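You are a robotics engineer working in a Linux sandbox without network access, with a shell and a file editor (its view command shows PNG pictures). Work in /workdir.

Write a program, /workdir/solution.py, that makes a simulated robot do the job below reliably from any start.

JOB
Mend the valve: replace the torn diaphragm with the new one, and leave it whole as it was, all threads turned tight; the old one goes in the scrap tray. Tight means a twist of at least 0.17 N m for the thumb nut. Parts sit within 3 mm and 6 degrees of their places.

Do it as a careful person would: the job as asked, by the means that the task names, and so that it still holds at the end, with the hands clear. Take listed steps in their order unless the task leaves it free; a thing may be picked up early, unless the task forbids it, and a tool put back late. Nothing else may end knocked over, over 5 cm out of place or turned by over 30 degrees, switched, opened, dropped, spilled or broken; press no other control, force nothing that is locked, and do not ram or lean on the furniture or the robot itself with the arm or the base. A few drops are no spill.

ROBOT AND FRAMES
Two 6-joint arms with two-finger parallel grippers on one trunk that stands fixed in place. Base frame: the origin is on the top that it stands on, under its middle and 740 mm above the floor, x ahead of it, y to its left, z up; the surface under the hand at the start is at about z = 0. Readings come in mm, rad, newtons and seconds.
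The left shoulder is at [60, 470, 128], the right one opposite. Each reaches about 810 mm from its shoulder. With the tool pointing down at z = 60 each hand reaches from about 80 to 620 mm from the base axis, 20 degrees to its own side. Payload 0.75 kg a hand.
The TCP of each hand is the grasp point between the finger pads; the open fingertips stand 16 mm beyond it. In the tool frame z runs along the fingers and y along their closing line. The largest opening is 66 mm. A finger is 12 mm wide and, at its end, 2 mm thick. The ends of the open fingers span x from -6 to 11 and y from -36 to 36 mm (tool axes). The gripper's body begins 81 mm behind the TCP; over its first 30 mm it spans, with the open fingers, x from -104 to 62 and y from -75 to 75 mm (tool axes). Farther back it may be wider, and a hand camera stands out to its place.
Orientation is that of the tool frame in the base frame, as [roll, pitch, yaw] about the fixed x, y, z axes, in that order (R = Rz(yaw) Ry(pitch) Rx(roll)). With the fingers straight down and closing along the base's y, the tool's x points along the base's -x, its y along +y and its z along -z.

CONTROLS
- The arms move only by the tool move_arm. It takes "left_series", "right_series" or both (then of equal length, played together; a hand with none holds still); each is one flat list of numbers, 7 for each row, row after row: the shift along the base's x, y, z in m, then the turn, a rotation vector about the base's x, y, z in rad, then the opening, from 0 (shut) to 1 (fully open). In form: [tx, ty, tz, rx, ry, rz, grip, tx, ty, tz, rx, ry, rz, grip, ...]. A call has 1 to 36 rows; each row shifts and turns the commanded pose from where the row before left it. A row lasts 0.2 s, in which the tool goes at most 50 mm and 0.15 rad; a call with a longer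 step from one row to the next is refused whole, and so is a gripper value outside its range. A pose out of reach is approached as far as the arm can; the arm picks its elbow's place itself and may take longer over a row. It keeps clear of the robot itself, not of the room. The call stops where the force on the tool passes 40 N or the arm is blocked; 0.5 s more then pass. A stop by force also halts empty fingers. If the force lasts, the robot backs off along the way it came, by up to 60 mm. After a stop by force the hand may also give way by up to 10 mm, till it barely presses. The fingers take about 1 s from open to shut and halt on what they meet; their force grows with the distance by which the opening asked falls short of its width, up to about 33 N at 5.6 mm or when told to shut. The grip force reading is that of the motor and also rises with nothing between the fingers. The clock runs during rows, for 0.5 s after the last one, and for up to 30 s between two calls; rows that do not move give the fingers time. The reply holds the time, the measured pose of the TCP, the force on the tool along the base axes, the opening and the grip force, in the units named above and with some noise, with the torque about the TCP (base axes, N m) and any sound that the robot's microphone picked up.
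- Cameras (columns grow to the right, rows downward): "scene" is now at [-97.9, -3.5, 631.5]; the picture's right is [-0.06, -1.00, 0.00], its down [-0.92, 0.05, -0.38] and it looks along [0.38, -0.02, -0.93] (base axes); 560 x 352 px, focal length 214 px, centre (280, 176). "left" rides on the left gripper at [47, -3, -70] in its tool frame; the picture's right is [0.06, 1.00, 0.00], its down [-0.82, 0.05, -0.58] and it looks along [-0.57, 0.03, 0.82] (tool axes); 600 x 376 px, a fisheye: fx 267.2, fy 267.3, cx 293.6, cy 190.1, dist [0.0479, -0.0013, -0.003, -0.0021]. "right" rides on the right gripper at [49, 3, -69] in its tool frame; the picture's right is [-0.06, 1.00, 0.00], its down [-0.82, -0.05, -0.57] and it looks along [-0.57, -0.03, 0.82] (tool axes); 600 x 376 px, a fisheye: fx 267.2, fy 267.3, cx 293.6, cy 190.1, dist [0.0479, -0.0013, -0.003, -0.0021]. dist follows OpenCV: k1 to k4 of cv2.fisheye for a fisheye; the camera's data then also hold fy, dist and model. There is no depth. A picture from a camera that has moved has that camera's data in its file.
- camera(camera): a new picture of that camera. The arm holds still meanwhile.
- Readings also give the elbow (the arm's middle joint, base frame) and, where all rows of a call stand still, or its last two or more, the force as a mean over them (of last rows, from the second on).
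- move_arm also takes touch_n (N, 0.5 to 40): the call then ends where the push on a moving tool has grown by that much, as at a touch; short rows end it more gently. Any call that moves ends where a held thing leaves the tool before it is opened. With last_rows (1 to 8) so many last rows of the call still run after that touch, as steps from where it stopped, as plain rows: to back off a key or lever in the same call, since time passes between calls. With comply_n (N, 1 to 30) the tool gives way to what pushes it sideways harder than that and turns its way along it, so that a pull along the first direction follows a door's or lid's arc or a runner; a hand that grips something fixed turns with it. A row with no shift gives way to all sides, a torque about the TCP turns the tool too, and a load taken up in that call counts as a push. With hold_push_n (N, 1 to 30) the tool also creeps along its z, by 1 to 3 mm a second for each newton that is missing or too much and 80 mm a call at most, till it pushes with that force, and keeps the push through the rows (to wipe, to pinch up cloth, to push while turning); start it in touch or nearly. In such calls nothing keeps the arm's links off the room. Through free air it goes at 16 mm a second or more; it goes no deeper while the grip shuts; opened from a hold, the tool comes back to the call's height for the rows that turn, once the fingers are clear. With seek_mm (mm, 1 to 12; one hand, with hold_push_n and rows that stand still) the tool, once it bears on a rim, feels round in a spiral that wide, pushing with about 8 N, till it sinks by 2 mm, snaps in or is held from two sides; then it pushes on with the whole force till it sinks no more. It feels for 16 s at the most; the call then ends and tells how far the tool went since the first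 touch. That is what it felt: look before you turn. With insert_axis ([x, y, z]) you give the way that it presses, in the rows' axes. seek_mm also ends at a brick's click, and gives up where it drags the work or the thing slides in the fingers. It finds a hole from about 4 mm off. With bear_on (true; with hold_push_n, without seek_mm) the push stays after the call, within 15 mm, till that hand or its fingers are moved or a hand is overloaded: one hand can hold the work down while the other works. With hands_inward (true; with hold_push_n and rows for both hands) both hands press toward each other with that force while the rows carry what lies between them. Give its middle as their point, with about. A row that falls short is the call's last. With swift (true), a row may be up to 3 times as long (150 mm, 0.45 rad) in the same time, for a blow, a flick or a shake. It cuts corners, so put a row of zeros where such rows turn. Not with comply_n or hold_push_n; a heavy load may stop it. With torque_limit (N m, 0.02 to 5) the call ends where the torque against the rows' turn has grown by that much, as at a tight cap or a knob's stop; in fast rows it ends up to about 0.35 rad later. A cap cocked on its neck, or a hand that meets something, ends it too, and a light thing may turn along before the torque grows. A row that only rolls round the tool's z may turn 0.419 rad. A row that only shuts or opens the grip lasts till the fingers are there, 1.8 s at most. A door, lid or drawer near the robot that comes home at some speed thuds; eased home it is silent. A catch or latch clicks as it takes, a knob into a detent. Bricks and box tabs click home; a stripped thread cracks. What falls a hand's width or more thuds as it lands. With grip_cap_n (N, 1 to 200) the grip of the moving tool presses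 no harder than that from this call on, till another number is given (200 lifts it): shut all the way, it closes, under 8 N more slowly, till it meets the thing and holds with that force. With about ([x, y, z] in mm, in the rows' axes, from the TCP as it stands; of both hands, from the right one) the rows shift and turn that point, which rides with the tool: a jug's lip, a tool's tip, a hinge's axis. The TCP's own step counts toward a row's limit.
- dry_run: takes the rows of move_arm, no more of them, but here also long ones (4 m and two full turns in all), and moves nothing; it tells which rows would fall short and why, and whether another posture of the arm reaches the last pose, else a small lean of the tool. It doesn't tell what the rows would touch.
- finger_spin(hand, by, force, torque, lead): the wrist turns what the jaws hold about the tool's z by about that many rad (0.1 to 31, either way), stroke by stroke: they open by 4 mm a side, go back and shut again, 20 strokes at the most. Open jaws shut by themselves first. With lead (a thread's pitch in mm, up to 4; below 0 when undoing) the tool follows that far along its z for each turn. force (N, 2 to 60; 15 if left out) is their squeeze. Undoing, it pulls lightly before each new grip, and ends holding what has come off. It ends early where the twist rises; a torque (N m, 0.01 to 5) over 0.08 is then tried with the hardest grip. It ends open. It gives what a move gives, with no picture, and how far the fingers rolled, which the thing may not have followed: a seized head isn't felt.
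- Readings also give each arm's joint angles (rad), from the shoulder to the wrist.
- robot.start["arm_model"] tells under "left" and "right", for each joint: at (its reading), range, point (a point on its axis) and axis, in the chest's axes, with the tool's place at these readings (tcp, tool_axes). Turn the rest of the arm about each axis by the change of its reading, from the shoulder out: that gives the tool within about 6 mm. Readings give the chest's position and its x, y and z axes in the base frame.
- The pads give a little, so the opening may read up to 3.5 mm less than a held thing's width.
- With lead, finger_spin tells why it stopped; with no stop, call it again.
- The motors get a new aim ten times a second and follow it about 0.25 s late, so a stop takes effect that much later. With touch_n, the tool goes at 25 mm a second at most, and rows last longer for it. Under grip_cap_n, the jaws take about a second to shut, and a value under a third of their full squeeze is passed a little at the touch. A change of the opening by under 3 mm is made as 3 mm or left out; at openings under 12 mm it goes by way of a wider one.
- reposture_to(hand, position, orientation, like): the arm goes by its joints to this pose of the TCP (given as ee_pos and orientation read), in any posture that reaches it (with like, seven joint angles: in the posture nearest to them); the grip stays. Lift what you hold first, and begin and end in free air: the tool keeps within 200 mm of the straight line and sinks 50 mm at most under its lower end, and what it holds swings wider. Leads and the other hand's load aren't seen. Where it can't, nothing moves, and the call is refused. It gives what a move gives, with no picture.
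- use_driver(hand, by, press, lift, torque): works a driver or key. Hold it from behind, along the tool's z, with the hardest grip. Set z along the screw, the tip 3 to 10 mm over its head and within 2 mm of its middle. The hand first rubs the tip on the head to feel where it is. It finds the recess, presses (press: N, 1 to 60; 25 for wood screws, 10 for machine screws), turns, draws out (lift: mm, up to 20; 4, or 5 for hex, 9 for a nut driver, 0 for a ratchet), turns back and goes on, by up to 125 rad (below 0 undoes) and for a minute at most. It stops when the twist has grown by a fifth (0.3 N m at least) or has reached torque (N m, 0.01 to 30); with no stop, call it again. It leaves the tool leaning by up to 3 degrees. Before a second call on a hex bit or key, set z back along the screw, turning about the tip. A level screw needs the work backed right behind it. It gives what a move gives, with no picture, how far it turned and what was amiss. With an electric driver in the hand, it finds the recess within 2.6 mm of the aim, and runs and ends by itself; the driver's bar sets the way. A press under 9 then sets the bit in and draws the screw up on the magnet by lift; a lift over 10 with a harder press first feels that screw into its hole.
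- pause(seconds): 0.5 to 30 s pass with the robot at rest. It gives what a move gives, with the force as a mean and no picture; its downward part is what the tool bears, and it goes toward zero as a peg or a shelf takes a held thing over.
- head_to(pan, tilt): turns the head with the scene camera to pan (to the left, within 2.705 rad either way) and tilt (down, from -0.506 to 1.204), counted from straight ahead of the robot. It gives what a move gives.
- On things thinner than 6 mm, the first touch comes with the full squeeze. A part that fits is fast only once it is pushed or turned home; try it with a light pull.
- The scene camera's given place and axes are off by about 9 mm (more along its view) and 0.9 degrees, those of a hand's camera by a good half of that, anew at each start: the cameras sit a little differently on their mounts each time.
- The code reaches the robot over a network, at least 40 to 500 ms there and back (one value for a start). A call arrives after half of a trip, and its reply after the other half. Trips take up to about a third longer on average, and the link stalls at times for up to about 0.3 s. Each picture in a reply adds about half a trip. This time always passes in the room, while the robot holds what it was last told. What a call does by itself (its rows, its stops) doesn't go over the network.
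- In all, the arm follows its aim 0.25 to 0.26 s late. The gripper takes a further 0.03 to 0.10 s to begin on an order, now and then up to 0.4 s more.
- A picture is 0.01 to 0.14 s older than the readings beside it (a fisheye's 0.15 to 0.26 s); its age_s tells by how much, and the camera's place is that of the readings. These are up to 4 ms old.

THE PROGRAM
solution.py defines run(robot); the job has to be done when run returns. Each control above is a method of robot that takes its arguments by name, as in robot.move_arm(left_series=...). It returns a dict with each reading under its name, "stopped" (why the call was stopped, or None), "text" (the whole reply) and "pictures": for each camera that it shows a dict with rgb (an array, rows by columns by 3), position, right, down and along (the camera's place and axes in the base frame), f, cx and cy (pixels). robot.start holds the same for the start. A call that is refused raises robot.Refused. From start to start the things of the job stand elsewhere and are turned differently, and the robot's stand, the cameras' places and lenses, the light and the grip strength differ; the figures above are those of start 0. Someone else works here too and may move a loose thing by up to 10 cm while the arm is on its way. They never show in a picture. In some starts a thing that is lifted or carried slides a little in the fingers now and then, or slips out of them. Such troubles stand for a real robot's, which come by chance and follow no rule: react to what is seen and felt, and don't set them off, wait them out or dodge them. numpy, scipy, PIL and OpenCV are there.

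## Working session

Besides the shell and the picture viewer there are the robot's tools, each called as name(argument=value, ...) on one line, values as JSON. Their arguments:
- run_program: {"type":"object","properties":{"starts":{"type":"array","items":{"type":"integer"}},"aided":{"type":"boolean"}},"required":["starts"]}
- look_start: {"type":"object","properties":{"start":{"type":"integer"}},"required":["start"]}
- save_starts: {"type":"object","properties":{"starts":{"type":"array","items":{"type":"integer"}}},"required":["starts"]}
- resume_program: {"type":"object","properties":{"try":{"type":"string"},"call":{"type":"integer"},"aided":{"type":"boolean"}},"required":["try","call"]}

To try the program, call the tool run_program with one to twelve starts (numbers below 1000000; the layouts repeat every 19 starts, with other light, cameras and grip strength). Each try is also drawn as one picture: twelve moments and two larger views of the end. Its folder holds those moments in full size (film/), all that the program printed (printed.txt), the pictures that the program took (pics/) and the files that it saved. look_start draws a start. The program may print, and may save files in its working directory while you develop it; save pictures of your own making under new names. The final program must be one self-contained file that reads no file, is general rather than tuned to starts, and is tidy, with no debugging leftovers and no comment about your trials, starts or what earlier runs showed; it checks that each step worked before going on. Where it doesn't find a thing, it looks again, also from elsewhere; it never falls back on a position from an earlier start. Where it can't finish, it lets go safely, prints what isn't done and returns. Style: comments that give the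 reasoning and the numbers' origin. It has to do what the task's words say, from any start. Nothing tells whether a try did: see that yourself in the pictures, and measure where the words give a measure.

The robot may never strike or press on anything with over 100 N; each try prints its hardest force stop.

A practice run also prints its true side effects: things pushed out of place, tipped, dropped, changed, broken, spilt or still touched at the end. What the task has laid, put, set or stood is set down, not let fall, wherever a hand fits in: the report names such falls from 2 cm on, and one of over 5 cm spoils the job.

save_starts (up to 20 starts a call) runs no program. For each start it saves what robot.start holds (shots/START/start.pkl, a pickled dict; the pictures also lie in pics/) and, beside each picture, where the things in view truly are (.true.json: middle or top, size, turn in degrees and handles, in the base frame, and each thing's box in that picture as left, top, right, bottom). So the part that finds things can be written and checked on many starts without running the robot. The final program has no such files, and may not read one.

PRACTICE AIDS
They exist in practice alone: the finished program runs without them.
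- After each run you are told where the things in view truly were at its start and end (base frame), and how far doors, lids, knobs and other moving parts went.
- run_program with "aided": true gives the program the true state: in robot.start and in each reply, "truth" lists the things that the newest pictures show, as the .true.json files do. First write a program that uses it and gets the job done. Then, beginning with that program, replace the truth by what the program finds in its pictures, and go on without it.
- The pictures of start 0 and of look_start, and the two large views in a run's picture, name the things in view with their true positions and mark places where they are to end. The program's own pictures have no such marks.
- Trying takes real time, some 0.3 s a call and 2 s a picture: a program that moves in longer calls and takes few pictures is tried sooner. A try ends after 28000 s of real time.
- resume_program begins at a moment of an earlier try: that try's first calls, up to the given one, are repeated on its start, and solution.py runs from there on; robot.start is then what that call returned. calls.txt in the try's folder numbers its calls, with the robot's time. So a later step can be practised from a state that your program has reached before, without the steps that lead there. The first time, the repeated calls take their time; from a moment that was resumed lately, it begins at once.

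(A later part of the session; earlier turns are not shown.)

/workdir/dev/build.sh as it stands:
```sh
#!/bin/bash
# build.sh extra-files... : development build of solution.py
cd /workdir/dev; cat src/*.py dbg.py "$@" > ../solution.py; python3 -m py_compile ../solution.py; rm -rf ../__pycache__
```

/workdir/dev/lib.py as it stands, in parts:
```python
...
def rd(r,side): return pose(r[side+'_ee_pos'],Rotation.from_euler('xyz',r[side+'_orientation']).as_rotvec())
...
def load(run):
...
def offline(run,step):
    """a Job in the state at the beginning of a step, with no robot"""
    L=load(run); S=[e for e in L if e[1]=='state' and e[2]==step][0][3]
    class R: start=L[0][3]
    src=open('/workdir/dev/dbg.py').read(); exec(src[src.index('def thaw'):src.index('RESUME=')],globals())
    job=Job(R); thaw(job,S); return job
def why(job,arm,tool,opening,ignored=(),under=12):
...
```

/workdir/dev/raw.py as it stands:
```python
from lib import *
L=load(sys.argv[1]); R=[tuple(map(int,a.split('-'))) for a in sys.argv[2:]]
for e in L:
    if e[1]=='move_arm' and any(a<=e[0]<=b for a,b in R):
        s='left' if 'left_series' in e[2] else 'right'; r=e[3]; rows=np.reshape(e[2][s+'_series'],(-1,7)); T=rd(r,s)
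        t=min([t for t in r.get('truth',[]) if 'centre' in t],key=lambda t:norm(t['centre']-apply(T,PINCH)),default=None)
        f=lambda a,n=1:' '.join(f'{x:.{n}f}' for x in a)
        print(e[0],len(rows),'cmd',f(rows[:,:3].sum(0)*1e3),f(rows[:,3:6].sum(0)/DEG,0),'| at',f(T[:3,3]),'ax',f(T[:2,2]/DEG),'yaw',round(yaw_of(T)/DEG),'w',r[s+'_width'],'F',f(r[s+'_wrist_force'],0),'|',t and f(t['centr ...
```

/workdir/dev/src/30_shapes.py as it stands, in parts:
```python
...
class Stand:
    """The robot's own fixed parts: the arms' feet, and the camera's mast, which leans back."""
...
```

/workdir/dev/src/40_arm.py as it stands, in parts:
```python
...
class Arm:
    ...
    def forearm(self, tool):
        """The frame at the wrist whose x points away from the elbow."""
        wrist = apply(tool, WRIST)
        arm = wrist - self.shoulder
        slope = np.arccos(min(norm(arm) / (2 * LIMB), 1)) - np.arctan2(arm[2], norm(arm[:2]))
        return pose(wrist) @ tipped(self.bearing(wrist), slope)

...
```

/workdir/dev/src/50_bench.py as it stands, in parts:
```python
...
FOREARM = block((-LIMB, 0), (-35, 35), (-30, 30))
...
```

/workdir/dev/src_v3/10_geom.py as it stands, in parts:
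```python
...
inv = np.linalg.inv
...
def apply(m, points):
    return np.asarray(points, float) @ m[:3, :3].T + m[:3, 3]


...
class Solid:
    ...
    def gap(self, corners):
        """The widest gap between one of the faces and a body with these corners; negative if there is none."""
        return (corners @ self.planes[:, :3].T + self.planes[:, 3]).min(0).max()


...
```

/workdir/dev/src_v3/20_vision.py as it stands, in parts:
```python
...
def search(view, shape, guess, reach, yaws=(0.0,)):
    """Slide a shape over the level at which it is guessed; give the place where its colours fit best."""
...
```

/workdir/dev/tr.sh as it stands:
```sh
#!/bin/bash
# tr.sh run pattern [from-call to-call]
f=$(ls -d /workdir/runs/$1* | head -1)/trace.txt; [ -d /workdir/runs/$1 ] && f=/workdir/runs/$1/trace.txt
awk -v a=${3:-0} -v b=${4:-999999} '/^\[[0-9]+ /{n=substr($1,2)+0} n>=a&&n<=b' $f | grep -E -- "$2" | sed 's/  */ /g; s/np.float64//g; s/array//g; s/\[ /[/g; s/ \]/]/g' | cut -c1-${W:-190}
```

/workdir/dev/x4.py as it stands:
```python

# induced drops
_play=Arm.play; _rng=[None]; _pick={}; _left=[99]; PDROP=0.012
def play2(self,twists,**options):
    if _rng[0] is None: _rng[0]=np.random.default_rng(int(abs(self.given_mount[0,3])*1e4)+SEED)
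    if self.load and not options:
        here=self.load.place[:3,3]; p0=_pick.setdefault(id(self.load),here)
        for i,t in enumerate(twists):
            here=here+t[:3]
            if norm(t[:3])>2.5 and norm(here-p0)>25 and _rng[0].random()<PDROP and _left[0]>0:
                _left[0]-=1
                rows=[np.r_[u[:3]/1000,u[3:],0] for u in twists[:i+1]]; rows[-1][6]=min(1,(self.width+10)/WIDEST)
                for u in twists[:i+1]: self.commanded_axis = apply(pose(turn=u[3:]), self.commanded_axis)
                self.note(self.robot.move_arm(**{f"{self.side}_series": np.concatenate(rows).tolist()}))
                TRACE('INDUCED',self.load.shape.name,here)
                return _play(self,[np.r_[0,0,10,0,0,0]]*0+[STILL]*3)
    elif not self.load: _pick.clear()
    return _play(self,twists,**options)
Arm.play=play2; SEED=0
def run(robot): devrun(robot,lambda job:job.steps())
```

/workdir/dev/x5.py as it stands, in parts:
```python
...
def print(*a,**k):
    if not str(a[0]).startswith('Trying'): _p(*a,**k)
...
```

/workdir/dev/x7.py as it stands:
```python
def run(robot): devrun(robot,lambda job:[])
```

run_program(starts=[108,109,118,132,137,147,117,128], aided=true)

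```text
start 108: the program ran to its end; ended at 81 s after 44 calls; force stops 0; side effects: none; picture: runs/034_start108/film.png
truly, at the start (base frame, mm): new diaphragm middle [271.0, -163.0, 12.0], turned 29.0 degrees; valve bonnet middle [160.0, 100.0, 106.0], turned -90.0 degrees; thumb nut middle [118.0, 142.0, 85.0], turned -90.0 degrees; thumb nut middle [202.0, 142.0, 85.0], turned -90.0 degrees; thumb nut middle [118.0, 58.0, 85.0], turned -90.0 degrees; thumb nut middle [202.0, 58.0, 85.0], turned -90.0 degrees; scrap tray top [108.0, -133.0, 4.0], turned 15.0 degrees; leaflet middle [383.0, 248.0, 133.0], turned -96.0 degrees; scrap tray middle [108.0, -133.0, 11.0], turned 15.0 degrees
truly, at the end (base frame, mm): new diaphragm middle [271.0, -163.0, 12.0], turned 29.0 degrees; valve bonnet middle [160.0, 100.0, 106.0], turned -90.0 degrees; thumb nut middle [118.0, 142.0, 85.0], turned -90.0 degrees; thumb nut middle [202.0, 142.0, 85.0], turned -90.0 degrees; thumb nut middle [118.0, 58.0, 85.0], turned -90.0 degrees; thumb nut middle [202.0, 58.0, 85.0], turned -90.0 degrees; scrap tray top [108.0, -133.0, 4.0], turned 15.0 degrees; leaflet middle [383.0, 248.0, 133.0], turned -96.0 degrees
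ALL DONE

start 109: the program ran to its end; ended at 97 s after 50 calls; force stops 0; side effects: none; picture: runs/034_start109/film.png
truly, at the start (base frame, mm): new diaphragm middle [243.0, -24.0, 12.0], turned -25.0 degrees; valve bonnet middle [160.0, 150.0, 106.0], turned -90.0 degrees; thumb nut middle [118.0, 192.0, 85.0], turned -90.0 degrees; thumb nut middle [202.0, 192.0, 85.0], turned -90.0 degrees; thumb nut middle [118.0, 108.0, 85.0], turned -90.0 degrees; thumb nut middle [202.0, 108.0, 85.0], turned -90.0 degrees; scrap tray top [130.0, -180.0, 4.0], turned -90.0 degrees; leaflet middle [363.0, 319.0, 133.0], turned -100.0 degrees
truly, at the end (base frame, mm): new diaphragm middle [243.0, -24.0, 12.0], turned -25.0 degrees; valve bonnet middle [160.0, 150.0, 106.0], turned -90.0 degrees; thumb nut middle [118.0, 192.0, 85.0], turned -90.0 degrees; thumb nut middle [202.0, 192.0, 85.0], turned -90.0 degrees; thumb nut middle [118.0, 108.0, 85.0], turned -90.0 degrees; thumb nut middle [202.0, 108.0, 85.0], turned -90.0 degrees; scrap tray top [130.0, -180.0, 4.0], turned -90.0 degrees; leaflet middle [363.0, 319.0, 133.0], turned -100.0 degrees
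ALL DONE

start 118: the program ran to its end; ended at 76 s after 52 calls; force stops 0; side effects: none; picture: runs/034_start118/film.png
truly, at the start (base frame, mm): new diaphragm middle [257.0, -30.0, 12.0], turned -120.0 degrees; valve bonnet middle [210.0, 150.0, 106.0], turned -90.0 degrees; thumb nut middle [168.0, 192.0, 85.0], turned -90.0 degrees; thumb nut middle [252.0, 192.0, 85.0], turned -90.0 degrees; thumb nut middle [168.0, 108.0, 85.0], turned -90.0 degrees; thumb nut middle [252.0, 108.0, 85.0], turned -90.0 degrees; scrap tray top [180.0, -180.0, 4.0], turned -90.0 degrees; leaflet middle [408.0, 258.0, 133.0], turned -96.0 degrees; scrap tray middle [180.0, -180.0, 11.0], turned -90.0 degrees
truly, at the end (base frame, mm): new diaphragm middle [257.0, -30.0, 12.0], turned -120.0 degrees; valve bonnet middle [210.0, 150.0, 106.0], turned -90.0 degrees; thumb nut middle [168.0, 192.0, 85.0], turned -90.0 degrees; thumb nut middle [252.0, 192.0, 85.0], turned -90.0 degrees; thumb nut middle [168.0, 108.0, 85.0], turned -90.0 degrees; thumb nut middle [252.0, 108.0, 85.0], turned -90.0 degrees; scrap tray top [180.0, -180.0, 4.0], turned -90.0 degrees; leaflet middle [408.0, 258.0, 133.0], turned -96.0 degrees
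ALL DONE

start 132: the program ran to its end; ended at 74 s after 46 calls; force stops 0; side effects: none; picture: runs/034_start132/film.png
truly, at the start (base frame, mm): new diaphragm middle [154.0, -58.0, 12.0], turned -20.0 degrees; valve bonnet middle [210.0, 150.0, 106.0], turned -90.0 degrees; thumb nut middle [168.0, 192.0, 85.0], turned -90.0 degrees; thumb nut middle [252.0, 192.0, 85.0], turned -90.0 degrees; thumb nut middle [168.0, 108.0, 85.0], turned -90.0 degrees; thumb nut middle [252.0, 108.0, 85.0], turned -90.0 degrees; scrap tray top [180.0, -180.0, 4.0], turned -90.0 degrees; leaflet middle [466.0, 85.0, 133.0], turned -82.0 degrees; scrap tray middle [180.0, -180.0, 11.0], turned -90.0 degrees
truly, at the end (base frame, mm): new diaphragm middle [154.0, -58.0, 12.0], turned -20.0 degrees; valve bonnet middle [210.0, 150.0, 106.0], turned -90.0 degrees; thumb nut middle [168.0, 192.0, 85.0], turned -90.0 degrees; thumb nut middle [252.0, 192.0, 85.0], turned -90.0 degrees; thumb nut middle [168.0, 108.0, 85.0], turned -90.0 degrees; thumb nut middle [252.0, 108.0, 85.0], turned -90.0 degrees; scrap tray top [180.0, -180.0, 4.0], turned -90.0 degrees
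ALL DONE

start 137: the program ran to its end; ended at 81 s after 44 calls; force stops 0; side effects: none; picture: runs/034_start137/film.png
truly, at the start (base frame, mm): new diaphragm middle [257.0, -30.0, 12.0], turned -120.0 degrees; valve bonnet middle [210.0, 150.0, 106.0], turned -90.0 degrees; thumb nut middle [168.0, 192.0, 85.0], turned -90.0 degrees; thumb nut middle [252.0, 192.0, 85.0], turned -90.0 degrees; thumb nut middle [168.0, 108.0, 85.0], turned -90.0 degrees; thumb nut middle [252.0, 108.0, 85.0], turned -90.0 degrees; scrap tray top [180.0, -180.0, 4.0], turned -90.0 degrees; leaflet middle [408.0, 258.0, 133.0], turned -96.0 degrees; scrap tray middle [180.0, -180.0, 11.0], turned -90.0 degrees
truly, at the end (base frame, mm): new diaphragm middle [257.0, -30.0, 12.0], turned -120.0 degrees; valve bonnet middle [210.0, 150.0, 106.0], turned -90.0 degrees; thumb nut middle [168.0, 192.0, 85.0], turned -90.0 degrees; thumb nut middle [252.0, 192.0, 85.0], turned -90.0 degrees; thumb nut middle [168.0, 108.0, 85.0], turned -90.0 degrees; thumb nut middle [252.0, 108.0, 85.0], turned -90.0 degrees; scrap tray top [180.0, -180.0, 4.0], turned -90.0 degrees; leaflet middle [408.0, 258.0, 133.0], turned -96.0 degrees; scrap tray middle [180.0, -180.0, 11.0], turned -90.0 degrees
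ALL DONE

start 147: the program ran to its end; ended at 70 s after 45 calls; force stops 0; side effects: none; picture: runs/034_start147/film.png
truly, at the start (base frame, mm): new diaphragm middle [243.0, -24.0, 12.0], turned -25.0 degrees; valve bonnet middle [160.0, 150.0, 106.0], turned -90.0 degrees; thumb nut middle [118.0, 192.0, 85.0], turned -90.0 degrees; thumb nut middle [202.0, 192.0, 85.0], turned -90.0 degrees; thumb nut middle [118.0, 108.0, 85.0], turned -90.0 degrees; thumb nut middle [202.0, 108.0, 85.0], turned -90.0 degrees; scrap tray top [130.0, -180.0, 4.0], turned -90.0 degrees; leaflet middle [363.0, 319.0, 133.0], turned -100.0 degrees
truly, at the end (base frame, mm): new diaphragm middle [243.0, -24.0, 12.0], turned -25.0 degrees; valve bonnet middle [160.0, 150.0, 106.0], turned -90.0 degrees; thumb nut middle [118.0, 192.0, 85.0], turned -90.0 degrees; thumb nut middle [202.0, 192.0, 85.0], turned -90.0 degrees; thumb nut middle [118.0, 108.0, 85.0], turned -90.0 degrees; thumb nut middle [202.0, 108.0, 85.0], turned -90.0 degrees; scrap tray top [130.0, -180.0, 4.0], turned -90.0 degrees; leaflet middle [363.0, 319.0, 133.0], turned -100.0 degrees
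ALL DONE

start 117: the program ran to its end; ended at 87 s after 51 calls; force stops 0; side effects: none; picture: runs/034_start117/film.png
truly, at the start (base frame, mm): new diaphragm middle [313.0, -44.0, 12.0], turned 87.0 degrees; valve bonnet middle [90.0, -150.0, 106.0], turned 90.0 degrees; thumb nut middle [132.0, -192.0, 85.0], turned 90.0 degrees; thumb nut middle [48.0, -192.0, 85.0], turned 90.0 degrees; thumb nut middle [132.0, -108.0, 85.0], turned 90.0 degrees; thumb nut middle [48.0, -108.0, 85.0], turned 90.0 degrees; scrap tray top [120.0, 180.0, 4.0], turned 90.0 degrees
truly, at the end (base frame, mm): new diaphragm middle [313.0, -44.0, 12.0], turned 87.0 degrees; valve bonnet middle [90.0, -150.0, 106.0], turned 90.0 degrees; thumb nut middle [132.0, -192.0, 85.0], turned 90.0 degrees; thumb nut middle [48.0, -192.0, 85.0], turned 90.0 degrees; thumb nut middle [132.0, -108.0, 85.0], turned 90.0 degrees; thumb nut middle [48.0, -108.0, 85.0], turned 90.0 degrees; scrap tray top [120.0, 180.0, 4.0], turned 90.0 degrees
ALL DONE

start 128: the program ran to its end; ended at 76 s after 42 calls; force stops 0; side effects: none; picture: runs/034_start128/film.png
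truly, at the start (base frame, mm): new diaphragm middle [243.0, -24.0, 12.0], turned -25.0 degrees; valve bonnet middle [160.0, 150.0, 106.0], turned -90.0 degrees; thumb nut middle [118.0, 192.0, 85.0], turned -90.0 degrees; thumb nut middle [202.0, 192.0, 85.0], turned -90.0 degrees; thumb nut middle [118.0, 108.0, 85.0], turned -90.0 degrees; thumb nut middle [202.0, 108.0, 85.0], turned -90.0 degrees; scrap tray top [130.0, -180.0, 4.0], turned -90.0 degrees; leaflet middle [363.0, 319.0, 133.0], turned -100.0 degrees
truly, at the end (base frame, mm): new diaphragm middle [243.0, -24.0, 12.0], turned -25.0 degrees; valve bonnet middle [160.0, 150.0, 106.0], turned -90.0 degrees; thumb nut middle [118.0, 192.0, 85.0], turned -90.0 degrees; thumb nut middle [202.0, 192.0, 85.0], turned -90.0 degrees; thumb nut middle [118.0, 108.0, 85.0], turned -90.0 degrees; thumb nut middle [202.0, 108.0, 85.0], turned -90.0 degrees; scrap tray top [130.0, -180.0, 4.0], turned -90.0 degrees; leaflet middle [363.0, 319.0, 133.0], turned -100.0 degrees
ALL DONE
```

```bash
cd /workdir/dev && for r in 108 109 118 132 137 147 117 128; do echo -n "$r: "; W=70 ./tr.sh 034_start$r 'leaflet|offset|mount' | sed 's/^\[[0-9]* [0-9]*s\] //; s/leaflet //; s/mount \(left\|right\) \[[^]]*\]/m/' | tr '\n' ';'; echo; done
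```

```text
108: [385.5 243.14 7.02] 0.863;[384.8 242.61 3.4] 0.85;m 1.0;m 0.986;offset [-1.83 1.33 0.];
109: [348.7 303.08 4.23] 0.604;[350.83 305.17 11.12] 0.591;[349.98 300.58 15.42] 0.573;[385.05 452.19 0.84] 0.15;[352.87 303.79 12.81] 0.609;[349.35 304.81 11.67] 0.596;m 1.0;m 0.976;offset [5.27 0.25 0.];
118: [409.89 256.17 6.35] 0.664;[409.82 256.11 7.25] 0.66;[406.98 259.78 0.01] 0.725;[412.77 251.9 16.85] 0.341;[409.57 259.87 9.22] 0.695;[409.59 254.57 6.81] 0.674;m 1.0;m 0.976;offset [-2.44 -7.29 0.];
132: [464.29 94.35 7.35] 0.722;[464.26 94.34 1.45] 0.713;[460.73 91.19 1.93] 0.841;m 0.995;m 0.986;offset [2.84 -7.77 0.];
137: [403.99 253.91 -15.31] 0.791;[399.66 246.74 2.16] 0.641;m 0.99;m 0.99;offset [6.34 4.32 0.];
147: [340.71 295.31 3.52] 0.65;[352.19 313.76 -6.72] 0.774;m 1.0;m 0.981;offset [14.57 8.01 0.];
117: [-180.31 -127.5 2.51] 0.634;[-180.33 -127.47 -2.1] 0.634;[-178.66 -124.03 -0.08] 0.024;[-183.04 -129.12 -2.45] 0.378;[113.6 351.31 7.1] 0.022;[-180.03 -127.64 -2.59] 0.643;m 1.0;m 1.0;offset [-3.57 3.59 0.];
128: [381.44 323.21 5.28] 0.778;[379.17 321.23 -1.13] 0.754;m 1.0;m 0.966;offset [-10.22 0. 0.];
```

```bash
cd /workdir/dev; ./build.sh x4.py; cat dr.py
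```

```text
# dr.py RUNPREFIX: drop episodes
import sys,glob,re
for d in sorted(sum((glob.glob(f'/workdir/runs/{p}*') for p in sys.argv[1:]),[])):
    print(d[14:],end=''); last=''
    for l in open(d+'/trace.txt'):
        l=re.sub(r'np.float64|array|\.(?=[ \]])','',l.strip()); l=re.sub(r' +',' ',l).replace('[ ','['); m=re.match(r'\[(\d+) \d+s\] (.*)',l)
        if not m: continue
        n,t=m[1],m[2]; o=None
        if 'slipped out' in t and 'TROUBLE' in t: o=f'\n {n} DROP '+t.split()[2]+src; src=''
        elif t.startswith('INDUCED'): src=' '+str([int(float(x)) for x in t[t.index('[')+1:-1].split()]).replace(' ','')
        elif t.startswith('valve'): src=''
        elif t.startswith('examine'): o='|x'+t[t.index(']')+2:].replace('(','').replace(')','').replace(' ','')
        elif t.startswith('is '):
            k=re.search(r'TRUE \[(.*?)\].*tilt (\d+) mine \[(.*?)\]',t)
            o='FOUND'+(f' true t{k[2]} @{k[1]} err {max(abs(float(a)-float(b)) for a,b in zip(k[1].split(),k[3].split())):.0f}' if k else '?')
        elif 'TROUBLE' in t: o=f'!{n} '+t[8:50]
        elif 'GAVE UP' in t or 'Error' in t: o='GAVEUP'
        elif t.startswith('=== STEP'): src=''
        if o:
            if o.startswith('\n'): c=0
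            c=globals().get('c',0)+1
            if c<12 or o=='GAVEUP': print(o,end=' ')
    print()
```

run_program(starts=[100,109,117,106,102,115], aided=true)

```text
start 100: the program ran to its end; ended at 2705 s after 1560 calls; force stops 0; side effects: none; picture: runs/035_start100/film.png
truly, at the start (base frame, mm): new diaphragm middle [262.0, -8.0, 12.0], turned 106.0 degrees; valve bonnet middle [160.0, 100.0, 106.0], turned -90.0 degrees; thumb nut middle [118.0, 142.0, 85.0], turned -90.0 degrees; thumb nut middle [202.0, 142.0, 85.0], turned -90.0 degrees; thumb nut middle [118.0, 58.0, 85.0], turned -90.0 degrees; thumb nut middle [202.0, 58.0, 85.0], turned -90.0 degrees; scrap tray top [130.0, -230.0, 4.0], turned -90.0 degrees; leaflet middle [448.0, 100.0, 133.0], turned -88.0 degrees; scrap tray middle [130.0, -230.0, 11.0], turned -90.0 degrees
truly, at the end (base frame, mm): valve bonnet middle [160.0, 100.0, 106.0], turned -91.0 degrees; thumb nut middle [118.0, 142.0, 86.0], turned -61.0 degrees; thumb nut middle [202.0, 142.0, 86.0], turned 11.0 degrees; thumb nut middle [118.0, 58.0, 86.0], turned -79.0 degrees; thumb nut middle [202.0, 58.0, 86.0], turned 116.0 degrees; torn diaphragm middle [128.0, -235.0, 16.0], turned 45.0 degrees; scrap tray top [130.0, -230.0, 4.0], turned -90.0 degrees; scrap tray middle [130.0, -230.0, 11.0], turned -90.0 degrees
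Trying again: the thumb nut slipped out of the fingers.
Trying again: the thumb nut slipped out of the fingers.
Trying again: the bonnet slipped out of the fingers.
Trying again: the spring slipped out of the fingers.
Trying again: the thumb nut slipped out of the fingers.
ALL DONE

start 109: the program ran to its end; ended at 631 s after 337 calls; force stops 0; side effects: none; picture: runs/035_start109/film.png
truly, at the start (base frame, mm): new diaphragm middle [243.0, -24.0, 12.0], turned -25.0 degrees; valve bonnet middle [160.0, 150.0, 106.0], turned -90.0 degrees; thumb nut middle [118.0, 192.0, 85.0], turned -90.0 degrees; thumb nut middle [202.0, 192.0, 85.0], turned -90.0 degrees; thumb nut middle [118.0, 108.0, 85.0], turned -90.0 degrees; thumb nut middle [202.0, 108.0, 85.0], turned -90.0 degrees; scrap tray top [130.0, -180.0, 4.0], turned -90.0 degrees; leaflet middle [363.0, 319.0, 133.0], turned -100.0 degrees
truly, at the end (base frame, mm): new diaphragm middle [243.0, -24.0, 12.0], turned -25.0 degrees; valve bonnet middle [160.0, 150.0, 106.0], turned -90.0 degrees; thumb nut middle [118.0, 192.0, 86.0], turned -90.0 degrees; thumb nut middle [202.0, 192.0, 85.0], turned -90.0 degrees; thumb nut middle [-75.0, 387.0, 10.0], turned -92.0 degrees; thumb nut middle [202.0, 108.0, 86.0], turned -90.0 degrees; scrap tray top [130.0, -180.0, 4.0], turned -90.0 degrees; leaflet middle [363.0, 319.0, 133.0], turned -100.0 degrees
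Trying again: the thumb nut slipped out of the fingers.
Trying again: the fingers did not get hold of the thumb nut.
Trying again: the thumb nut slipped out of the fingers.
Trying again: the fingers did not get hold of the thumb nut.
Trying again: the fingers did not get hold of the thumb nut.
Trying again: the fingers did not get hold of the thumb nut.
FAILED in step 1 Trouble('the fingers did not get hold of the thumb nut')

start 117: the program ran to its end; ended at 2992 s after 1750 calls; force stops 1, the hardest at 40 N; side effects: none; picture: runs/035_start117/film.png
truly, at the start (base frame, mm): new diaphragm middle [313.0, -44.0, 12.0], turned 87.0 degrees; valve bonnet middle [90.0, -150.0, 106.0], turned 90.0 degrees; thumb nut middle [132.0, -192.0, 85.0], turned 90.0 degrees; thumb nut middle [48.0, -192.0, 85.0], turned 90.0 degrees; thumb nut middle [132.0, -108.0, 85.0], turned 90.0 degrees; thumb nut middle [48.0, -108.0, 85.0], turned 90.0 degrees; scrap tray top [120.0, 180.0, 4.0], turned 90.0 degrees
truly, at the end (base frame, mm): valve spring middle [90.0, -152.0, 83.0], turned 96.0 degrees; valve bonnet middle [91.0, -149.0, 106.0], turned -90.0 degrees; thumb nut middle [132.0, -192.0, 86.0], turned -83.0 degrees; thumb nut middle [48.0, -192.0, 86.0], turned 56.0 degrees; thumb nut middle [132.0, -108.0, 86.0], turned 90.0 degrees; thumb nut middle [48.0, -108.0, 86.0], turned 59.0 degrees; torn diaphragm middle [118.0, 185.0, 16.0], turned -55.0 degrees; scrap tray top [120.0, 181.0, 4.0], turned 90.0 degrees
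Trying again: the thumb nut slipped out of the fingers.
Trying again: the thumb nut slipped out of the fingers.
Trying again: the thumb nut slipped out of the fingers.
Trying again: the torn diaphragm slipped out of the fingers.
Trying again: the bonnet slipped out of the fingers.
Trying again: the thumb nut slipped out of the fingers.
Trying again: the thumb nut slipped out of the fingers.
Trying again: the thumb nut slipped out of the fingers.
Trying again: the thumb nut slipped out of the fingers.
Trying again: the thumb nut slipped out of the fingers.
ALL DONE

start 106: the program ran to its end; ended at 3367 s after 2002 calls; force stops 0; side effects: none; picture: runs/035_start106/film.png
truly, at the start (base frame, mm): new diaphragm middle [384.0, 24.0, 12.0], turned 97.0 degrees; valve bonnet middle [260.0, 100.0, 106.0], turned -90.0 degrees; thumb nut middle [218.0, 142.0, 85.0], turned -90.0 degrees; thumb nut middle [302.0, 142.0, 85.0], turned -90.0 degrees; thumb nut middle [218.0, 58.0, 85.0], turned -90.0 degrees; thumb nut middle [302.0, 58.0, 85.0], turned -90.0 degrees; scrap tray top [197.0, -118.0, 4.0], turned 83.0 degrees; scrap tray middle [197.0, -118.0, 11.0], turned 83.0 degrees; leaflet middle [556.0, 108.0, 133.0], turned -90.0 degrees
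truly, at the end (base frame, mm): valve bonnet middle [261.0, 100.0, 106.0], turned -90.0 degrees; thumb nut middle [218.0, 142.0, 86.0], turned 43.0 degrees; thumb nut middle [302.0, 142.0, 86.0], turned -48.0 degrees; thumb nut middle [218.0, 58.0, 86.0], turned -155.0 degrees; thumb nut middle [302.0, 58.0, 86.0], turned -103.0 degrees; torn diaphragm middle [196.0, -123.0, 16.0], turned 52.0 degrees; scrap tray top [196.0, -124.0, 4.0], turned 82.0 degrees
Trying again: the thumb nut slipped out of the fingers.
Trying again: the thumb nut slipped out of the fingers.
Trying again: the thumb nut slipped out of the fingers.
Trying again: the thumb nut slipped out of the fingers.
Trying again: the spring slipped out of the fingers.
Trying again: the bonnet slipped out of the fingers.
Trying again: the bonnet slipped out of the fingers.
Trying again: the bonnet slipped out of the fingers.
Trying again: the thumb nut slipped out of the fingers.
Trying again: the thumb nut slipped out of the fingers.
Trying again: the thumb nut is not where it was.
Trying again: the thumb nut slipped out of the fingers.
Trying again: the thumb nut slipped out of the fingers.
ALL DONE

start 102: the program ran to its end; ended at 2622 s after 1695 calls; force stops 0; side effects: none; picture: runs/035_start102/film.png
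truly, at the start (base frame, mm): new diaphragm middle [246.0, 37.0, 12.0], turned 97.0 degrees; valve bonnet middle [160.0, 100.0, 106.0], turned -90.0 degrees; thumb nut middle [118.0, 142.0, 85.0], turned -90.0 degrees; thumb nut middle [202.0, 142.0, 85.0], turned -90.0 degrees; thumb nut middle [118.0, 58.0, 85.0], turned -90.0 degrees; thumb nut middle [202.0, 58.0, 85.0], turned -90.0 degrees; scrap tray top [130.0, -230.0, 4.0], turned -90.0 degrees; leaflet middle [409.0, 218.0, 133.0], turned -88.0 degrees; scrap tray middle [130.0, -230.0, 11.0], turned -90.0 degrees
truly, at the end (base frame, mm): valve bonnet middle [160.0, 99.0, 106.0], turned -90.0 degrees; thumb nut middle [118.0, 142.0, 86.0], turned 102.0 degrees; thumb nut middle [202.0, 142.0, 86.0], turned -127.0 degrees; thumb nut middle [118.0, 58.0, 86.0], turned -65.0 degrees; thumb nut middle [202.0, 58.0, 86.0], turned 25.0 degrees; torn diaphragm middle [131.0, -236.0, 16.0], turned 44.0 degrees; scrap tray top [131.0, -231.0, 4.0], turned -90.0 degrees; leaflet middle [409.0, 218.0, 133.0], turned -88.0 degrees; scrap tray middle [131.0, -231.0, 11.0], turned -90.0 degrees
Trying again: the thumb nut slipped out of the fingers.
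Trying again: the fingers did not get hold of the thumb nut.
Trying again: the thumb nut is not where it was.
Trying again: the thumb nut slipped out of the fingers.
Trying again: the thumb nut slipped out of the fingers.
Trying again: the new diaphragm slipped out of the fingers.
ALL DONE

start 115: the program ran to its end; ended at 2821 s after 1698 calls; force stops 0; side effects: none; picture: runs/035_start115/film.png
truly, at the start (base frame, mm): new diaphragm middle [101.0, -89.0, 12.0], turned 87.0 degrees; valve bonnet middle [210.0, 50.0, 106.0], turned -90.0 degrees; thumb nut middle [168.0, 92.0, 85.0], turned -90.0 degrees; thumb nut middle [252.0, 92.0, 85.0], turned -90.0 degrees; thumb nut middle [168.0, 8.0, 85.0], turned -90.0 degrees; thumb nut middle [252.0, 8.0, 85.0], turned -90.0 degrees; scrap tray top [151.0, -244.0, 4.0], turned 60.0 degrees; leaflet middle [458.0, 190.0, 133.0], turned -77.0 degrees; scrap tray middle [151.0, -244.0, 11.0], turned 60.0 degrees
truly, at the end (base frame, mm): valve bonnet middle [209.0, 49.0, 106.0], turned -90.0 degrees; thumb nut middle [168.0, 92.0, 86.0], turned -123.0 degrees; thumb nut middle [252.0, 92.0, 86.0], turned -49.0 degrees; thumb nut middle [168.0, 8.0, 86.0], turned -119.0 degrees; thumb nut middle [252.0, 8.0, 86.0], turned -110.0 degrees; torn diaphragm middle [149.0, -249.0, 16.0], turned -106.0 degrees; scrap tray top [151.0, -244.0, 4.0], turned 60.0 degrees; leaflet middle [458.0, 190.0, 133.0], turned -77.0 degrees; scrap tray middle [151.0, -244.0, 11.0], turned 60.0 degrees
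Trying again: the bonnet slipped out of the fingers.
Trying again: the spring slipped out of the fingers.
Trying again: the bonnet slipped out of the fingers.
ALL DONE
```

```bash
cd /workdir/dev; cp -r src src_v4; python3 dr.py 035 | cut -c1-330
```

```text
035_start100
 131 DROP thumb [248,188,93] |x[0,0.97,180,0.74] FOUND true t0 @249 188 8 err 1 
 476 DROP thumb [153,171,106] |x[0,0.96,180,0.73] FOUND true t0 @259 395 8 err 1 
 651 DROP bonnet [-58,277,78] |x[0,0.88,121,0.22] FOUND true t0 @-72 286 36 err 1 
 800 DROP spring [24,187,106] |x[0,0.82,179,0.71] FOUND true t0 @0 204 13 err 1 
 902 DROP thumb [192,132,105] |x[180,0.8,0,0.75] FOUND true t0 @236 283 8 err 46 |x[47,0.9,132,0.47] FOUND true t47 @174 313 10 err 0 
035_start102
 451 DROP thumb [255,61,107] |x[180,0.86,0,0.81] FOUND true t180 @299 23 8 err 1 |x[180,0.82,0,0.79] FOUND true t125 @252 270 14 err 11 |x[90,0.94,47,0.56] FOUND true t90 @172 315 12 err 2 !613 the fingers did not get hold of the thumb  !618 the thumb nut is not where it was |x[0,0.95,90,0.59] FOUND true t0 @153 310 8 err 2 
 757 DROP thumb [102,173,115] |x[90,0.76,47,0.36] FOUND true t90 @0 245 12 err 2 
 785 DROP thumb [-1,230,42] |x[90,0.8,47,0.39] FOUND true t90 @-22 263 12 err 3 |x[0,0.99,47,0.59] FOUND true t0 @36 261 8 err 3 
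 962 DROP new [255,42,27] |x[0,1.0,140,0.14] FOUND true t0 @245 40 12 err 1 
035_start106
 153 DROP thumb [141,159,92] |x[0,1.0,180,0.78] FOUND true t0 @145 168 8 err 1 
 281 DROP thumb [181,15,105] |x[180,0.94,0,0.71] FOUND true t143 @253 -54 13 err 7 
 320 DROP thumb [177,-3,92] |x[0,0.99,180,0.77] FOUND true t0 @163 -9 8 err 2 
 584 DROP thumb [142,201,137] |x[180,0.89,0,0.79] FOUND true t180 @142 245 8 err 2 |x[90,0.96,47,0.37] FOUND true t90 @216 290 12 err 3 |x[0,1.0,47,0.6] FOUND true t0 @160 271 8 err 2 
 856 DROP spring [58,155,9] |x[90,0.74,154,0.38] FOUND true t90 @71 158 10 err 1 
 1042 DROP bonnet [382,199,116] |x[0,0.9,121,0.12] FOUND true t0 @385 208 36 err 1 
 1073 DROP bonnet [378,195,44] |x[0,0.88,121,0.25] FOUND true t0 @392 201 36 err 1 
 1101 DROP bonnet [386,191,37] |x[0,0.89,121,0.19] FOUND true t0 @389 205 36 err 1 
 1168 DROP thumb [351,192,114] |x[90,0.93,47,0.54] FOUND true t90 @345 215 12 err 1 
 1318 DROP thumb [140,61,41] |x[0,0.99,180,0.76] FOUND true t0 @145 76 8 err 1 !1467 the thumb nut is not where it was |x[0,0.99,47,0.64] FOUND true t0 @94 277 8 err 1 
 1496 DROP thumb [279,55,143] |x[0,0.85,180,0.58] FOUND true t0 @285 61 86 err 0 
 1738 DROP thumb [222,123,115] |x[90,0.94,47,0.53] FOUND true t90 @177 145 12 err 1 |x[0,1.0,175,0.65] FOUND true t0 @145 115 8 err 1 
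035_start109
 160 DROP thumb [40,179,65] |x[90,0.98,47,0.43] FOUND true t90 @32 171 12 err 2 !208 the fingers did not get hold of the thumb  
 227 DROP thumb [40,240,170] |x[47,0.91,0,0.52] FOUND true t47 @-75 387 10 err 2 !270 the fingers did not get hold of the thumb  !291 the fingers did not get hold of the thumb  !311 the fingers did not get hold of the thumb  
035_start115
 636 DROP bonnet [218,56,117] |x[0,0.99,121,0.1] FOUND true t0 @210 50 106 err 0 
 784 DROP spring [199,240,41] |x[0,0.91,178,0.79] FOUND true t0 @182 243 13 err 2 
 851 DROP bonnet [-12,248,28] |x[0,0.91,121,0.08] FOUND true t0 @-49 256 36 err 4 
035_start117
 176 DROP thumb [59,-141,164] |x[0,0.94,180,0.76] FOUND true t0 @-21 -96 8 err 1 
 210 DROP thumb |x[0,0.99,180,0.77] FOUND true t0 @259 -188 8 err 1 
 605 DROP thumb |x[33,0.85,147,0.62] FOUND true t32 @48 -111 94 err 0 
 721 DROP torn [128,178,50] |x[0,0.87,140,0.12] FOUND true t0 @121 182 16 err 2 
 854 DROP bonnet [100,-147,104] |x[5,0.82,121,0.22] FOUND true t5 @110 -131 130 err 1 
 916 DROP thumb [226,-224,83] |x[0,1.0,180,0.78] FOUND true t0 @227 -236 8 err 1 
 948 DROP thumb [205,-134,80] |x[0,1.0,180,0.78] FOUND true t0 @209 -143 8 err 0 
 981 DROP thumb [207,-131,82] |x[180,0.88,90,0.24] FOUND true t1 @208 -145 92 err 86 |x[90,0.97,47,0.45] FOUND true t90 @233 -172 12 err 2 
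 1251 DROP thumb [-7,-251,73] |x[0,0.98,47,0.62] FOUND true t0 @-11 -252 8 err 0 
 1420 DROP thumb [223,-185,116] |x[0,1.0,180,0.77] FOUND true t0 @220 -182 8 err 2 
```

```bash
cd /workdir/dev && W=180 ./tr.sh 035_start109 'carrier|closed|measure|TROUBLE|settle| is |reply' 180 312; python3 raw.py 035_start109 200-209 262-271| cut -c1-150
```

```text
[182 361s] measure thumb nut [-1.04 -0.22 -0.97 0.97 -1.69 0.73] 0.897 [33.84 175.11 10.02] TRUE [32 171 12] yaw -60.0 tilt 90 mine [33.5 171.7 11.]
[194 376s] settle 12 [-140.23 -85.35 0. 10.45 -9.41 -52.23]
[207 391s] settle 12 [16.36 3.43 -199.82 10.45 -9.41 -52.23]
[208 393s] closed thumb nut 0.0 [0.4 -0.5 0.7] [16.36 3.43 -199.82 10.45 -9.41 -52.23]
[208 393s] TROUBLE the fingers did not get hold of the thumb nut
[210 396s] carrier left 180.0 inf
[210 396s] carrier left 130.025 881.65
[215 405s] measure thumb nut [1.28 0.11 1.75 -0.21 0.37 -0.37] 0.982 [35.12 175.22 11.76] TRUE [32 171 12] yaw -60.0 tilt 90 mine [32.5 171.3 9.8]
[216 407s] settle 1 [0.09 0.44 1.8 -0.57 0.21 -0.16]
[219 412s] settle 2 [-0.61 -0.61 0.79 0.15 -0.09 0.04]
[220 413s] closed thumb nut 22.0 [-0.8 -2.9 0.] [-0.01 -0.31 0.19 0.28 -0.15 0.18]
[226 433s] reply move_arm {'heard': 'thud'}
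[227 435s] TROUBLE the thumb nut slipped out of the fingers
[249 484s] is [-0.71 -0.16 0.68] TRUE [-75 387 10] yaw -92.0 tilt 47 mine [-74.7 385.2 11.9]
[249 484s] carrier left 180.0 inf
[249 484s] carrier left 147.015 2996.006
[253 502s] measure thumb nut [1.13 -0.49 -3.3 0.35 -1.19 1.98] 0.903 [-73.36 385.9 3.49] TRUE [-75 387 10] yaw -92.0 tilt 47 mine [-74.7 385.2 11.9]
[256 509s] settle 3 [-0.15 -0.23 0.05 -0.24 0.09 0.01]
[269 525s] settle 12 [10.9 9.74 -51.96 -0.39 0.28 -0.05]
[270 526s] closed thumb nut 0.0 [1.5 -0.5 0.3] [10.8 9.84 -51.57 -0.49 0.51 -0.08]
[270 526s] TROUBLE the fingers did not get hold of the thumb nut
[272 530s] carrier left 180.0 inf
[272 530s] carrier left 145.772 2687.271
[276 535s] measure thumb nut [-0.33 0.75 -0.23 0.01 -0.15 -0.64] 1.0 [-73.69 386.65 3.26] TRUE [-75 387 10] yaw -92.0 tilt 47 mine [-73.7 384.5 8.5]
[277 537s] settle 1 [-0.17 -0.85 1.74 -0.21 0.1 -0.32]
[290 553s] settle 12 [11.96 11.13 -46.75 0.2 -0.29 -0.45]
[291 554s] closed thumb nut 0.0 [-0.4 -0.4 0.5] [11.48 10.94 -45.75 0.09 -0.46 -0.42]
[291 554s] TROUBLE the fingers did not get hold of the thumb nut
[293 558s] carrier left 180.0 inf
[293 558s] carrier left 138.627 2608.387
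[297 568s] measure thumb nut [0.46 1.71 0.37 0.18 0.24 6.98] 0.75 [-73.23 388.36 3.63] TRUE [-75 387 10] yaw -92.0 tilt 47 mine [-74. 385.3 8.2]
[297 568s] settle 0 [1.24 0.44 0. 0.31 -0.23 0.1]
[310 584s] settle 12 [3.05 9.18 -21.1 0.43 -0.24 0.19]
[311 586s] closed thumb nut 0.0 [0.3 0.9 0.5] [3.17 8.48 -20.01 0. -0.04 0.17]
[311 586s] TROUBLE the fingers did not get hold of the thumb nut
200 19 cmd 38.3 35.1 -165.4 20 -3 -64 | at 3.5 161.5 215.7 ax 3.3 27.0 yaw -100 w 35.0 F 0 0 -0 | 118 192 86 -90 0
201 19 cmd 38.3 35.1 -165.4 20 -3 -64 | at 3.5 161.5 215.7 ax 3.3 27.0 yaw -100 w 35.0 F -0 1 1 | 118 192 86 -90 0
202 19 cmd 38.3 35.1 -165.4 20 -3 -64 | at 3.5 161.5 215.7 ax 3.3 27.0 yaw -100 w 35.0 F 0 1 0 | 118 192 86 -90 0
203 19 cmd 38.3 35.1 -165.4 20 -3 -64 | at 3.5 161.5 215.7 ax 3.3 27.0 yaw -100 w 35.0 F 0 1 0 | 118 192 86 -90 0
204 19 cmd 38.3 35.1 -165.4 20 -3 -64 | at 3.5 161.5 215.7 ax 3.3 27.0 yaw -100 w 35.0 F -0 0 0 | 118 192 86 -90 0
205 19 cmd 38.3 35.1 -165.4 20 -3 -64 | at 3.5 161.5 215.7 ax 3.3 27.0 yaw -100 w 35.0 F -0 0 0 | 118 192 86 -90 0
206 19 cmd 38.3 35.1 -165.4 20 -3 -64 | at 3.5 161.5 215.7 ax 3.3 27.0 yaw -100 w 35.0 F 0 0 0 | 118 192 86 -90 0
207 19 cmd 38.3 35.1 -165.4 20 -3 -64 | at 3.5 161.5 215.7 ax 3.3 27.0 yaw -100 w 35.0 F 0 1 0 | 118 192 86 -90 0
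208 2 cmd 0.0 0.0 0.0 0 0 0 | at 3.5 161.5 215.7 ax 3.3 27.0 yaw -100 w 0.0 F 0 -0 1 | 118 192 86 -90 0
209 2 cmd 0.0 0.0 0.0 0 0 0 | at 3.5 161.5 215.7 ax 3.3 27.0 yaw -100 w 11.9 F -0 -1 1 | 118 192 86 -90 0
262 7 cmd 15.4 12.3 -48.5 -1 0 -0 | at -92.6 372.6 72.7 ax 13.5 10.9 yaw 179 w 35.3 F -1 -1 1 | -75 387 10 -92 47
263 7 cmd 15.4 12.3 -48.5 -1 0 -0 | at -92.6 372.6 72.7 ax 13.5 10.9 yaw 179 w 35.3 F 0 1 2 | -75 387 10 -92 47
264 7 cmd 15.4 12.3 -48.5 -1 0 -0 | at -92.6 372.6 72.7 ax 13.5 10.9 yaw 179 w 35.3 F 0 -0 1 | -75 387 10 -92 47
265 7 cmd 15.4 12.3 -48.5 -1 0 -0 | at -92.6 372.6 72.7 ax 13.5 10.9 yaw 179 w 35.3 F -0 0 2 | -75 387 10 -92 47
266 7 cmd 16.7 13.6 -50.4 -0 -0 -0 | at -92.6 372.6 72.7 ax 13.5 10.9 yaw 179 w 35.3 F -0 -0 2 | -75 387 10 -92 47
267 7 cmd 15.4 12.3 -48.5 -1 0 -0 | at -92.6 372.6 72.7 ax 13.5 10.9 yaw 179 w 35.3 F -0 -0 1 | -75 387 10 -92 47
268 7 cmd 15.4 12.3 -48.5 -1 0 -0 | at -92.6 372.6 72.7 ax 13.5 10.9 yaw 179 w 35.3 F -1 -1 1 | -75 387 10 -92 47
269 7 cmd 15.4 12.3 -48.5 -1 0 -0 | at -92.6 372.6 72.7 ax 13.5 10.9 yaw 179 w 35.3 F 0 0 2 | -75 387 10 -92 47
270 2 cmd 0.0 0.0 0.0 0 0 0 | at -92.5 372.5 72.3 ax 13.7 11.0 yaw 179 w 0.0 F 2 -0 0 | -75 387 10 -92 47
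271 2 cmd 0.0 0.0 0.0 0 0 0 | at -92.8 372.5 72.0 ax 13.5 11.0 yaw 179 w 11.9 F 0 -1 1 | -75 387 10 -92 47
```

```bash
cd /workdir/dev && cat > ../solution.py <<'E'
def run(robot):
    def show(r): print({k:v for k,v in r.items() if not k.startswith(('right','left_','chest','head')) and k not in('truth','pictures','text')}, '\nTEXT', r['text'][:700] if 'left_ee_pos' not in r else [l for l in r['text'].splitlines() if not l.startswith(('left_','right','chest','head'))])
    rows=[.0154/3,.0123/3,-.0485/3,0,0,0,.53]*3
    show(robot.dry_run(left_series=rows))
    show(robot.dry_run(left_series=[0,0,.05,0,0,0,.53]))
    show(robot.move_arm(left_series=rows))
E
```

```text
(no output)
```

resume_program(try="035_start109", call=262, aided=true)

```text
start 109: the program ran to its end; ended at 519 s after 3 calls; force stops 0; side effects: none; picture: runs/036_start109/film.png
truly, at the start (base frame, mm): new diaphragm middle [243.0, -24.0, 12.0], turned -25.0 degrees; valve bonnet middle [160.0, 150.0, 106.0], turned -90.0 degrees; thumb nut middle [118.0, 192.0, 85.0], turned -90.0 degrees; thumb nut middle [202.0, 192.0, 85.0], turned -90.0 degrees; thumb nut middle [118.0, 108.0, 85.0], turned -90.0 degrees; thumb nut middle [202.0, 108.0, 85.0], turned -90.0 degrees; scrap tray top [130.0, -180.0, 4.0], turned -90.0 degrees; leaflet middle [363.0, 319.0, 133.0], turned -100.0 degrees
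truly, at the end (base frame, mm): new diaphragm middle [243.0, -24.0, 12.0], turned -25.0 degrees; valve bonnet middle [160.0, 150.0, 106.0], turned -90.0 degrees; thumb nut middle [118.0, 192.0, 86.0], turned -90.0 degrees; thumb nut middle [202.0, 192.0, 85.0], turned -90.0 degrees; thumb nut middle [-75.0, 387.0, 10.0], turned -92.0 degrees; thumb nut middle [202.0, 108.0, 86.0], turned -90.0 degrees; scrap tray top [130.0, -180.0, 4.0], turned -90.0 degrees
{'stopped': None, 'left hand would fall short': "row 1, 2, 3 (row 1: the arm would meet the robot's body; short by 17.0 mm and 0.0 rad; no clear posture reaches the last pose from here)"} 
TEXT left hand would fall short: row 1, 2, 3 (row 1: the arm would meet the robot's body; short by 17.0 mm and 0.0 rad; no clear posture reaches the last pose from here)
{'stopped': None, 'every row is in reach': ''} 
TEXT every row is in reach
{'stopped': None, 't': 518.4, 'left hand out of reach, approached as far as the arm can': "row 1 (row 1: the arm would meet the robot's body; short by 17.0 mm and 0.0 rad)", "left joints allow a turn about the tool's z of": [0.0, 0.0]} 
TEXT ['t: 518.4', "left hand out of reach, approached as far as the arm can: row 1 (row 1: the arm would meet the robot's body; short by 17.0 mm and 0.0 rad)", "left joints allow a turn about the tool's z of: [0.0, 0.0]"]
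```

```bash
cd /workdir/dev && cat > t16.py <<'E'
from lib import *
import os,re
for r in sorted(glob.glob('/workdir/runs/03[015]*')):
    r=r.split('/')[-1]; L=load(r); job=offline(r,1); last=-9; out=[]
    for e in L:
        if e[1]=='move_arm':
            for k,v in e[3].items():
                if 'out of reach' in k:
                    if e[0]>last+3:
                        arm=job.arms[k.startswith('right')]; tool=rd(e[3],arm.side); job.stand.place=np.eye(4)
                        g=min([w for w in why(job,arm,tool,e[3][arm.side+'_width'],[],200) if w[0]=='Stand'],key=lambda w:w[3],default='')
                        f=[max(o.gap(apply(arm.forearm(tool),FOREARM.corners)),FOREARM.gap(apply(inv(arm.forearm(tool)),o.corners))) for o in Stand.solids]
                        out.append(f"{e[0]} {re.search(r': (.*)',v)[1][:60]} {g[1:]} f{np.argmin(f)}:{min(f):.0f}" if 'body' in v else f"{e[0]} {re.search(r': (.*)',v)[1][:50]}")
                    last=e[0]
    print(r,len(out),out[:7] if r!='030_start41' else out[:1])
E
python3 t16.py
```

```text
030_start10 0 []
030_start12 1 ['649 the arm is stretched; short by 1.0 mm and 0.07 rad']
030_start41 53 ['65 joint 6 at its end (1 is at the shoulder); short b']
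030_start47 0 []
031_start25 0 []
031_start33 2 ['480 joint 5 at its end (1 is at the shoulder); short b', '535 joint 5 at its end (1 is at the shoulder); short b']
031_start41 2 ['602 joint 5 at its end (1 is at the shoulder); short b', '633 joint 5 at its end (1 is at the shoulder); short b']
031_start60 2 ['687 joint 5 at its end (1 is at the shoulder); short b', '722 joint 5 at its end (1 is at the shoulder); short b']
035_start100 0 []
035_start102 2 ["534 the arm would meet the robot's body; short by 5.0 mm and 0.0 (4, 'hand0', 36) f4:100", "600 the arm would meet the robot's body; short by 8.0 mm and 0.0 (3, 'fing3', 29) f4:108"]
035_start106 1 ['962 the arm is stretched; short by 7.0 mm and 0.122 ra']
035_start109 8 ['178 joint 5 at its end (1 is at the shoulder); short b', '224 joint 5 at its end (1 is at the shoulder); short b', "248 the arm would meet the robot's body; short by 4.0 mm and 0.0 (5, 'fing0', 32) f4:191", "257 the arm would meet the robot's body; short by 5.0 mm and 0.0 (5, 'fing2', 16) f4:157", "274 the arm would meet the robot's body; short by 12.0 mm and 0. (5, 'fing2', 18) f4:160", "298 the arm would meet the robot's body; short by 3.0 mm and 0.0 (5, 'fing0', 10) f4:132", "319 the arm would meet the robot's body; short by 8.0 mm and 0.0 (5, 'fing2', 12) f5:142"]
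035_start115 0 []
035_start117 4 ['199 joint 5 at its end (1 is at the shoulder); short b', '209 joint 5 at its end (1 is at the shoulder); short b', '213 joint 5 at its end (1 is at the shoulder); short b', '703 joint 5 at its end (1 is at the shoulder); short b']
```

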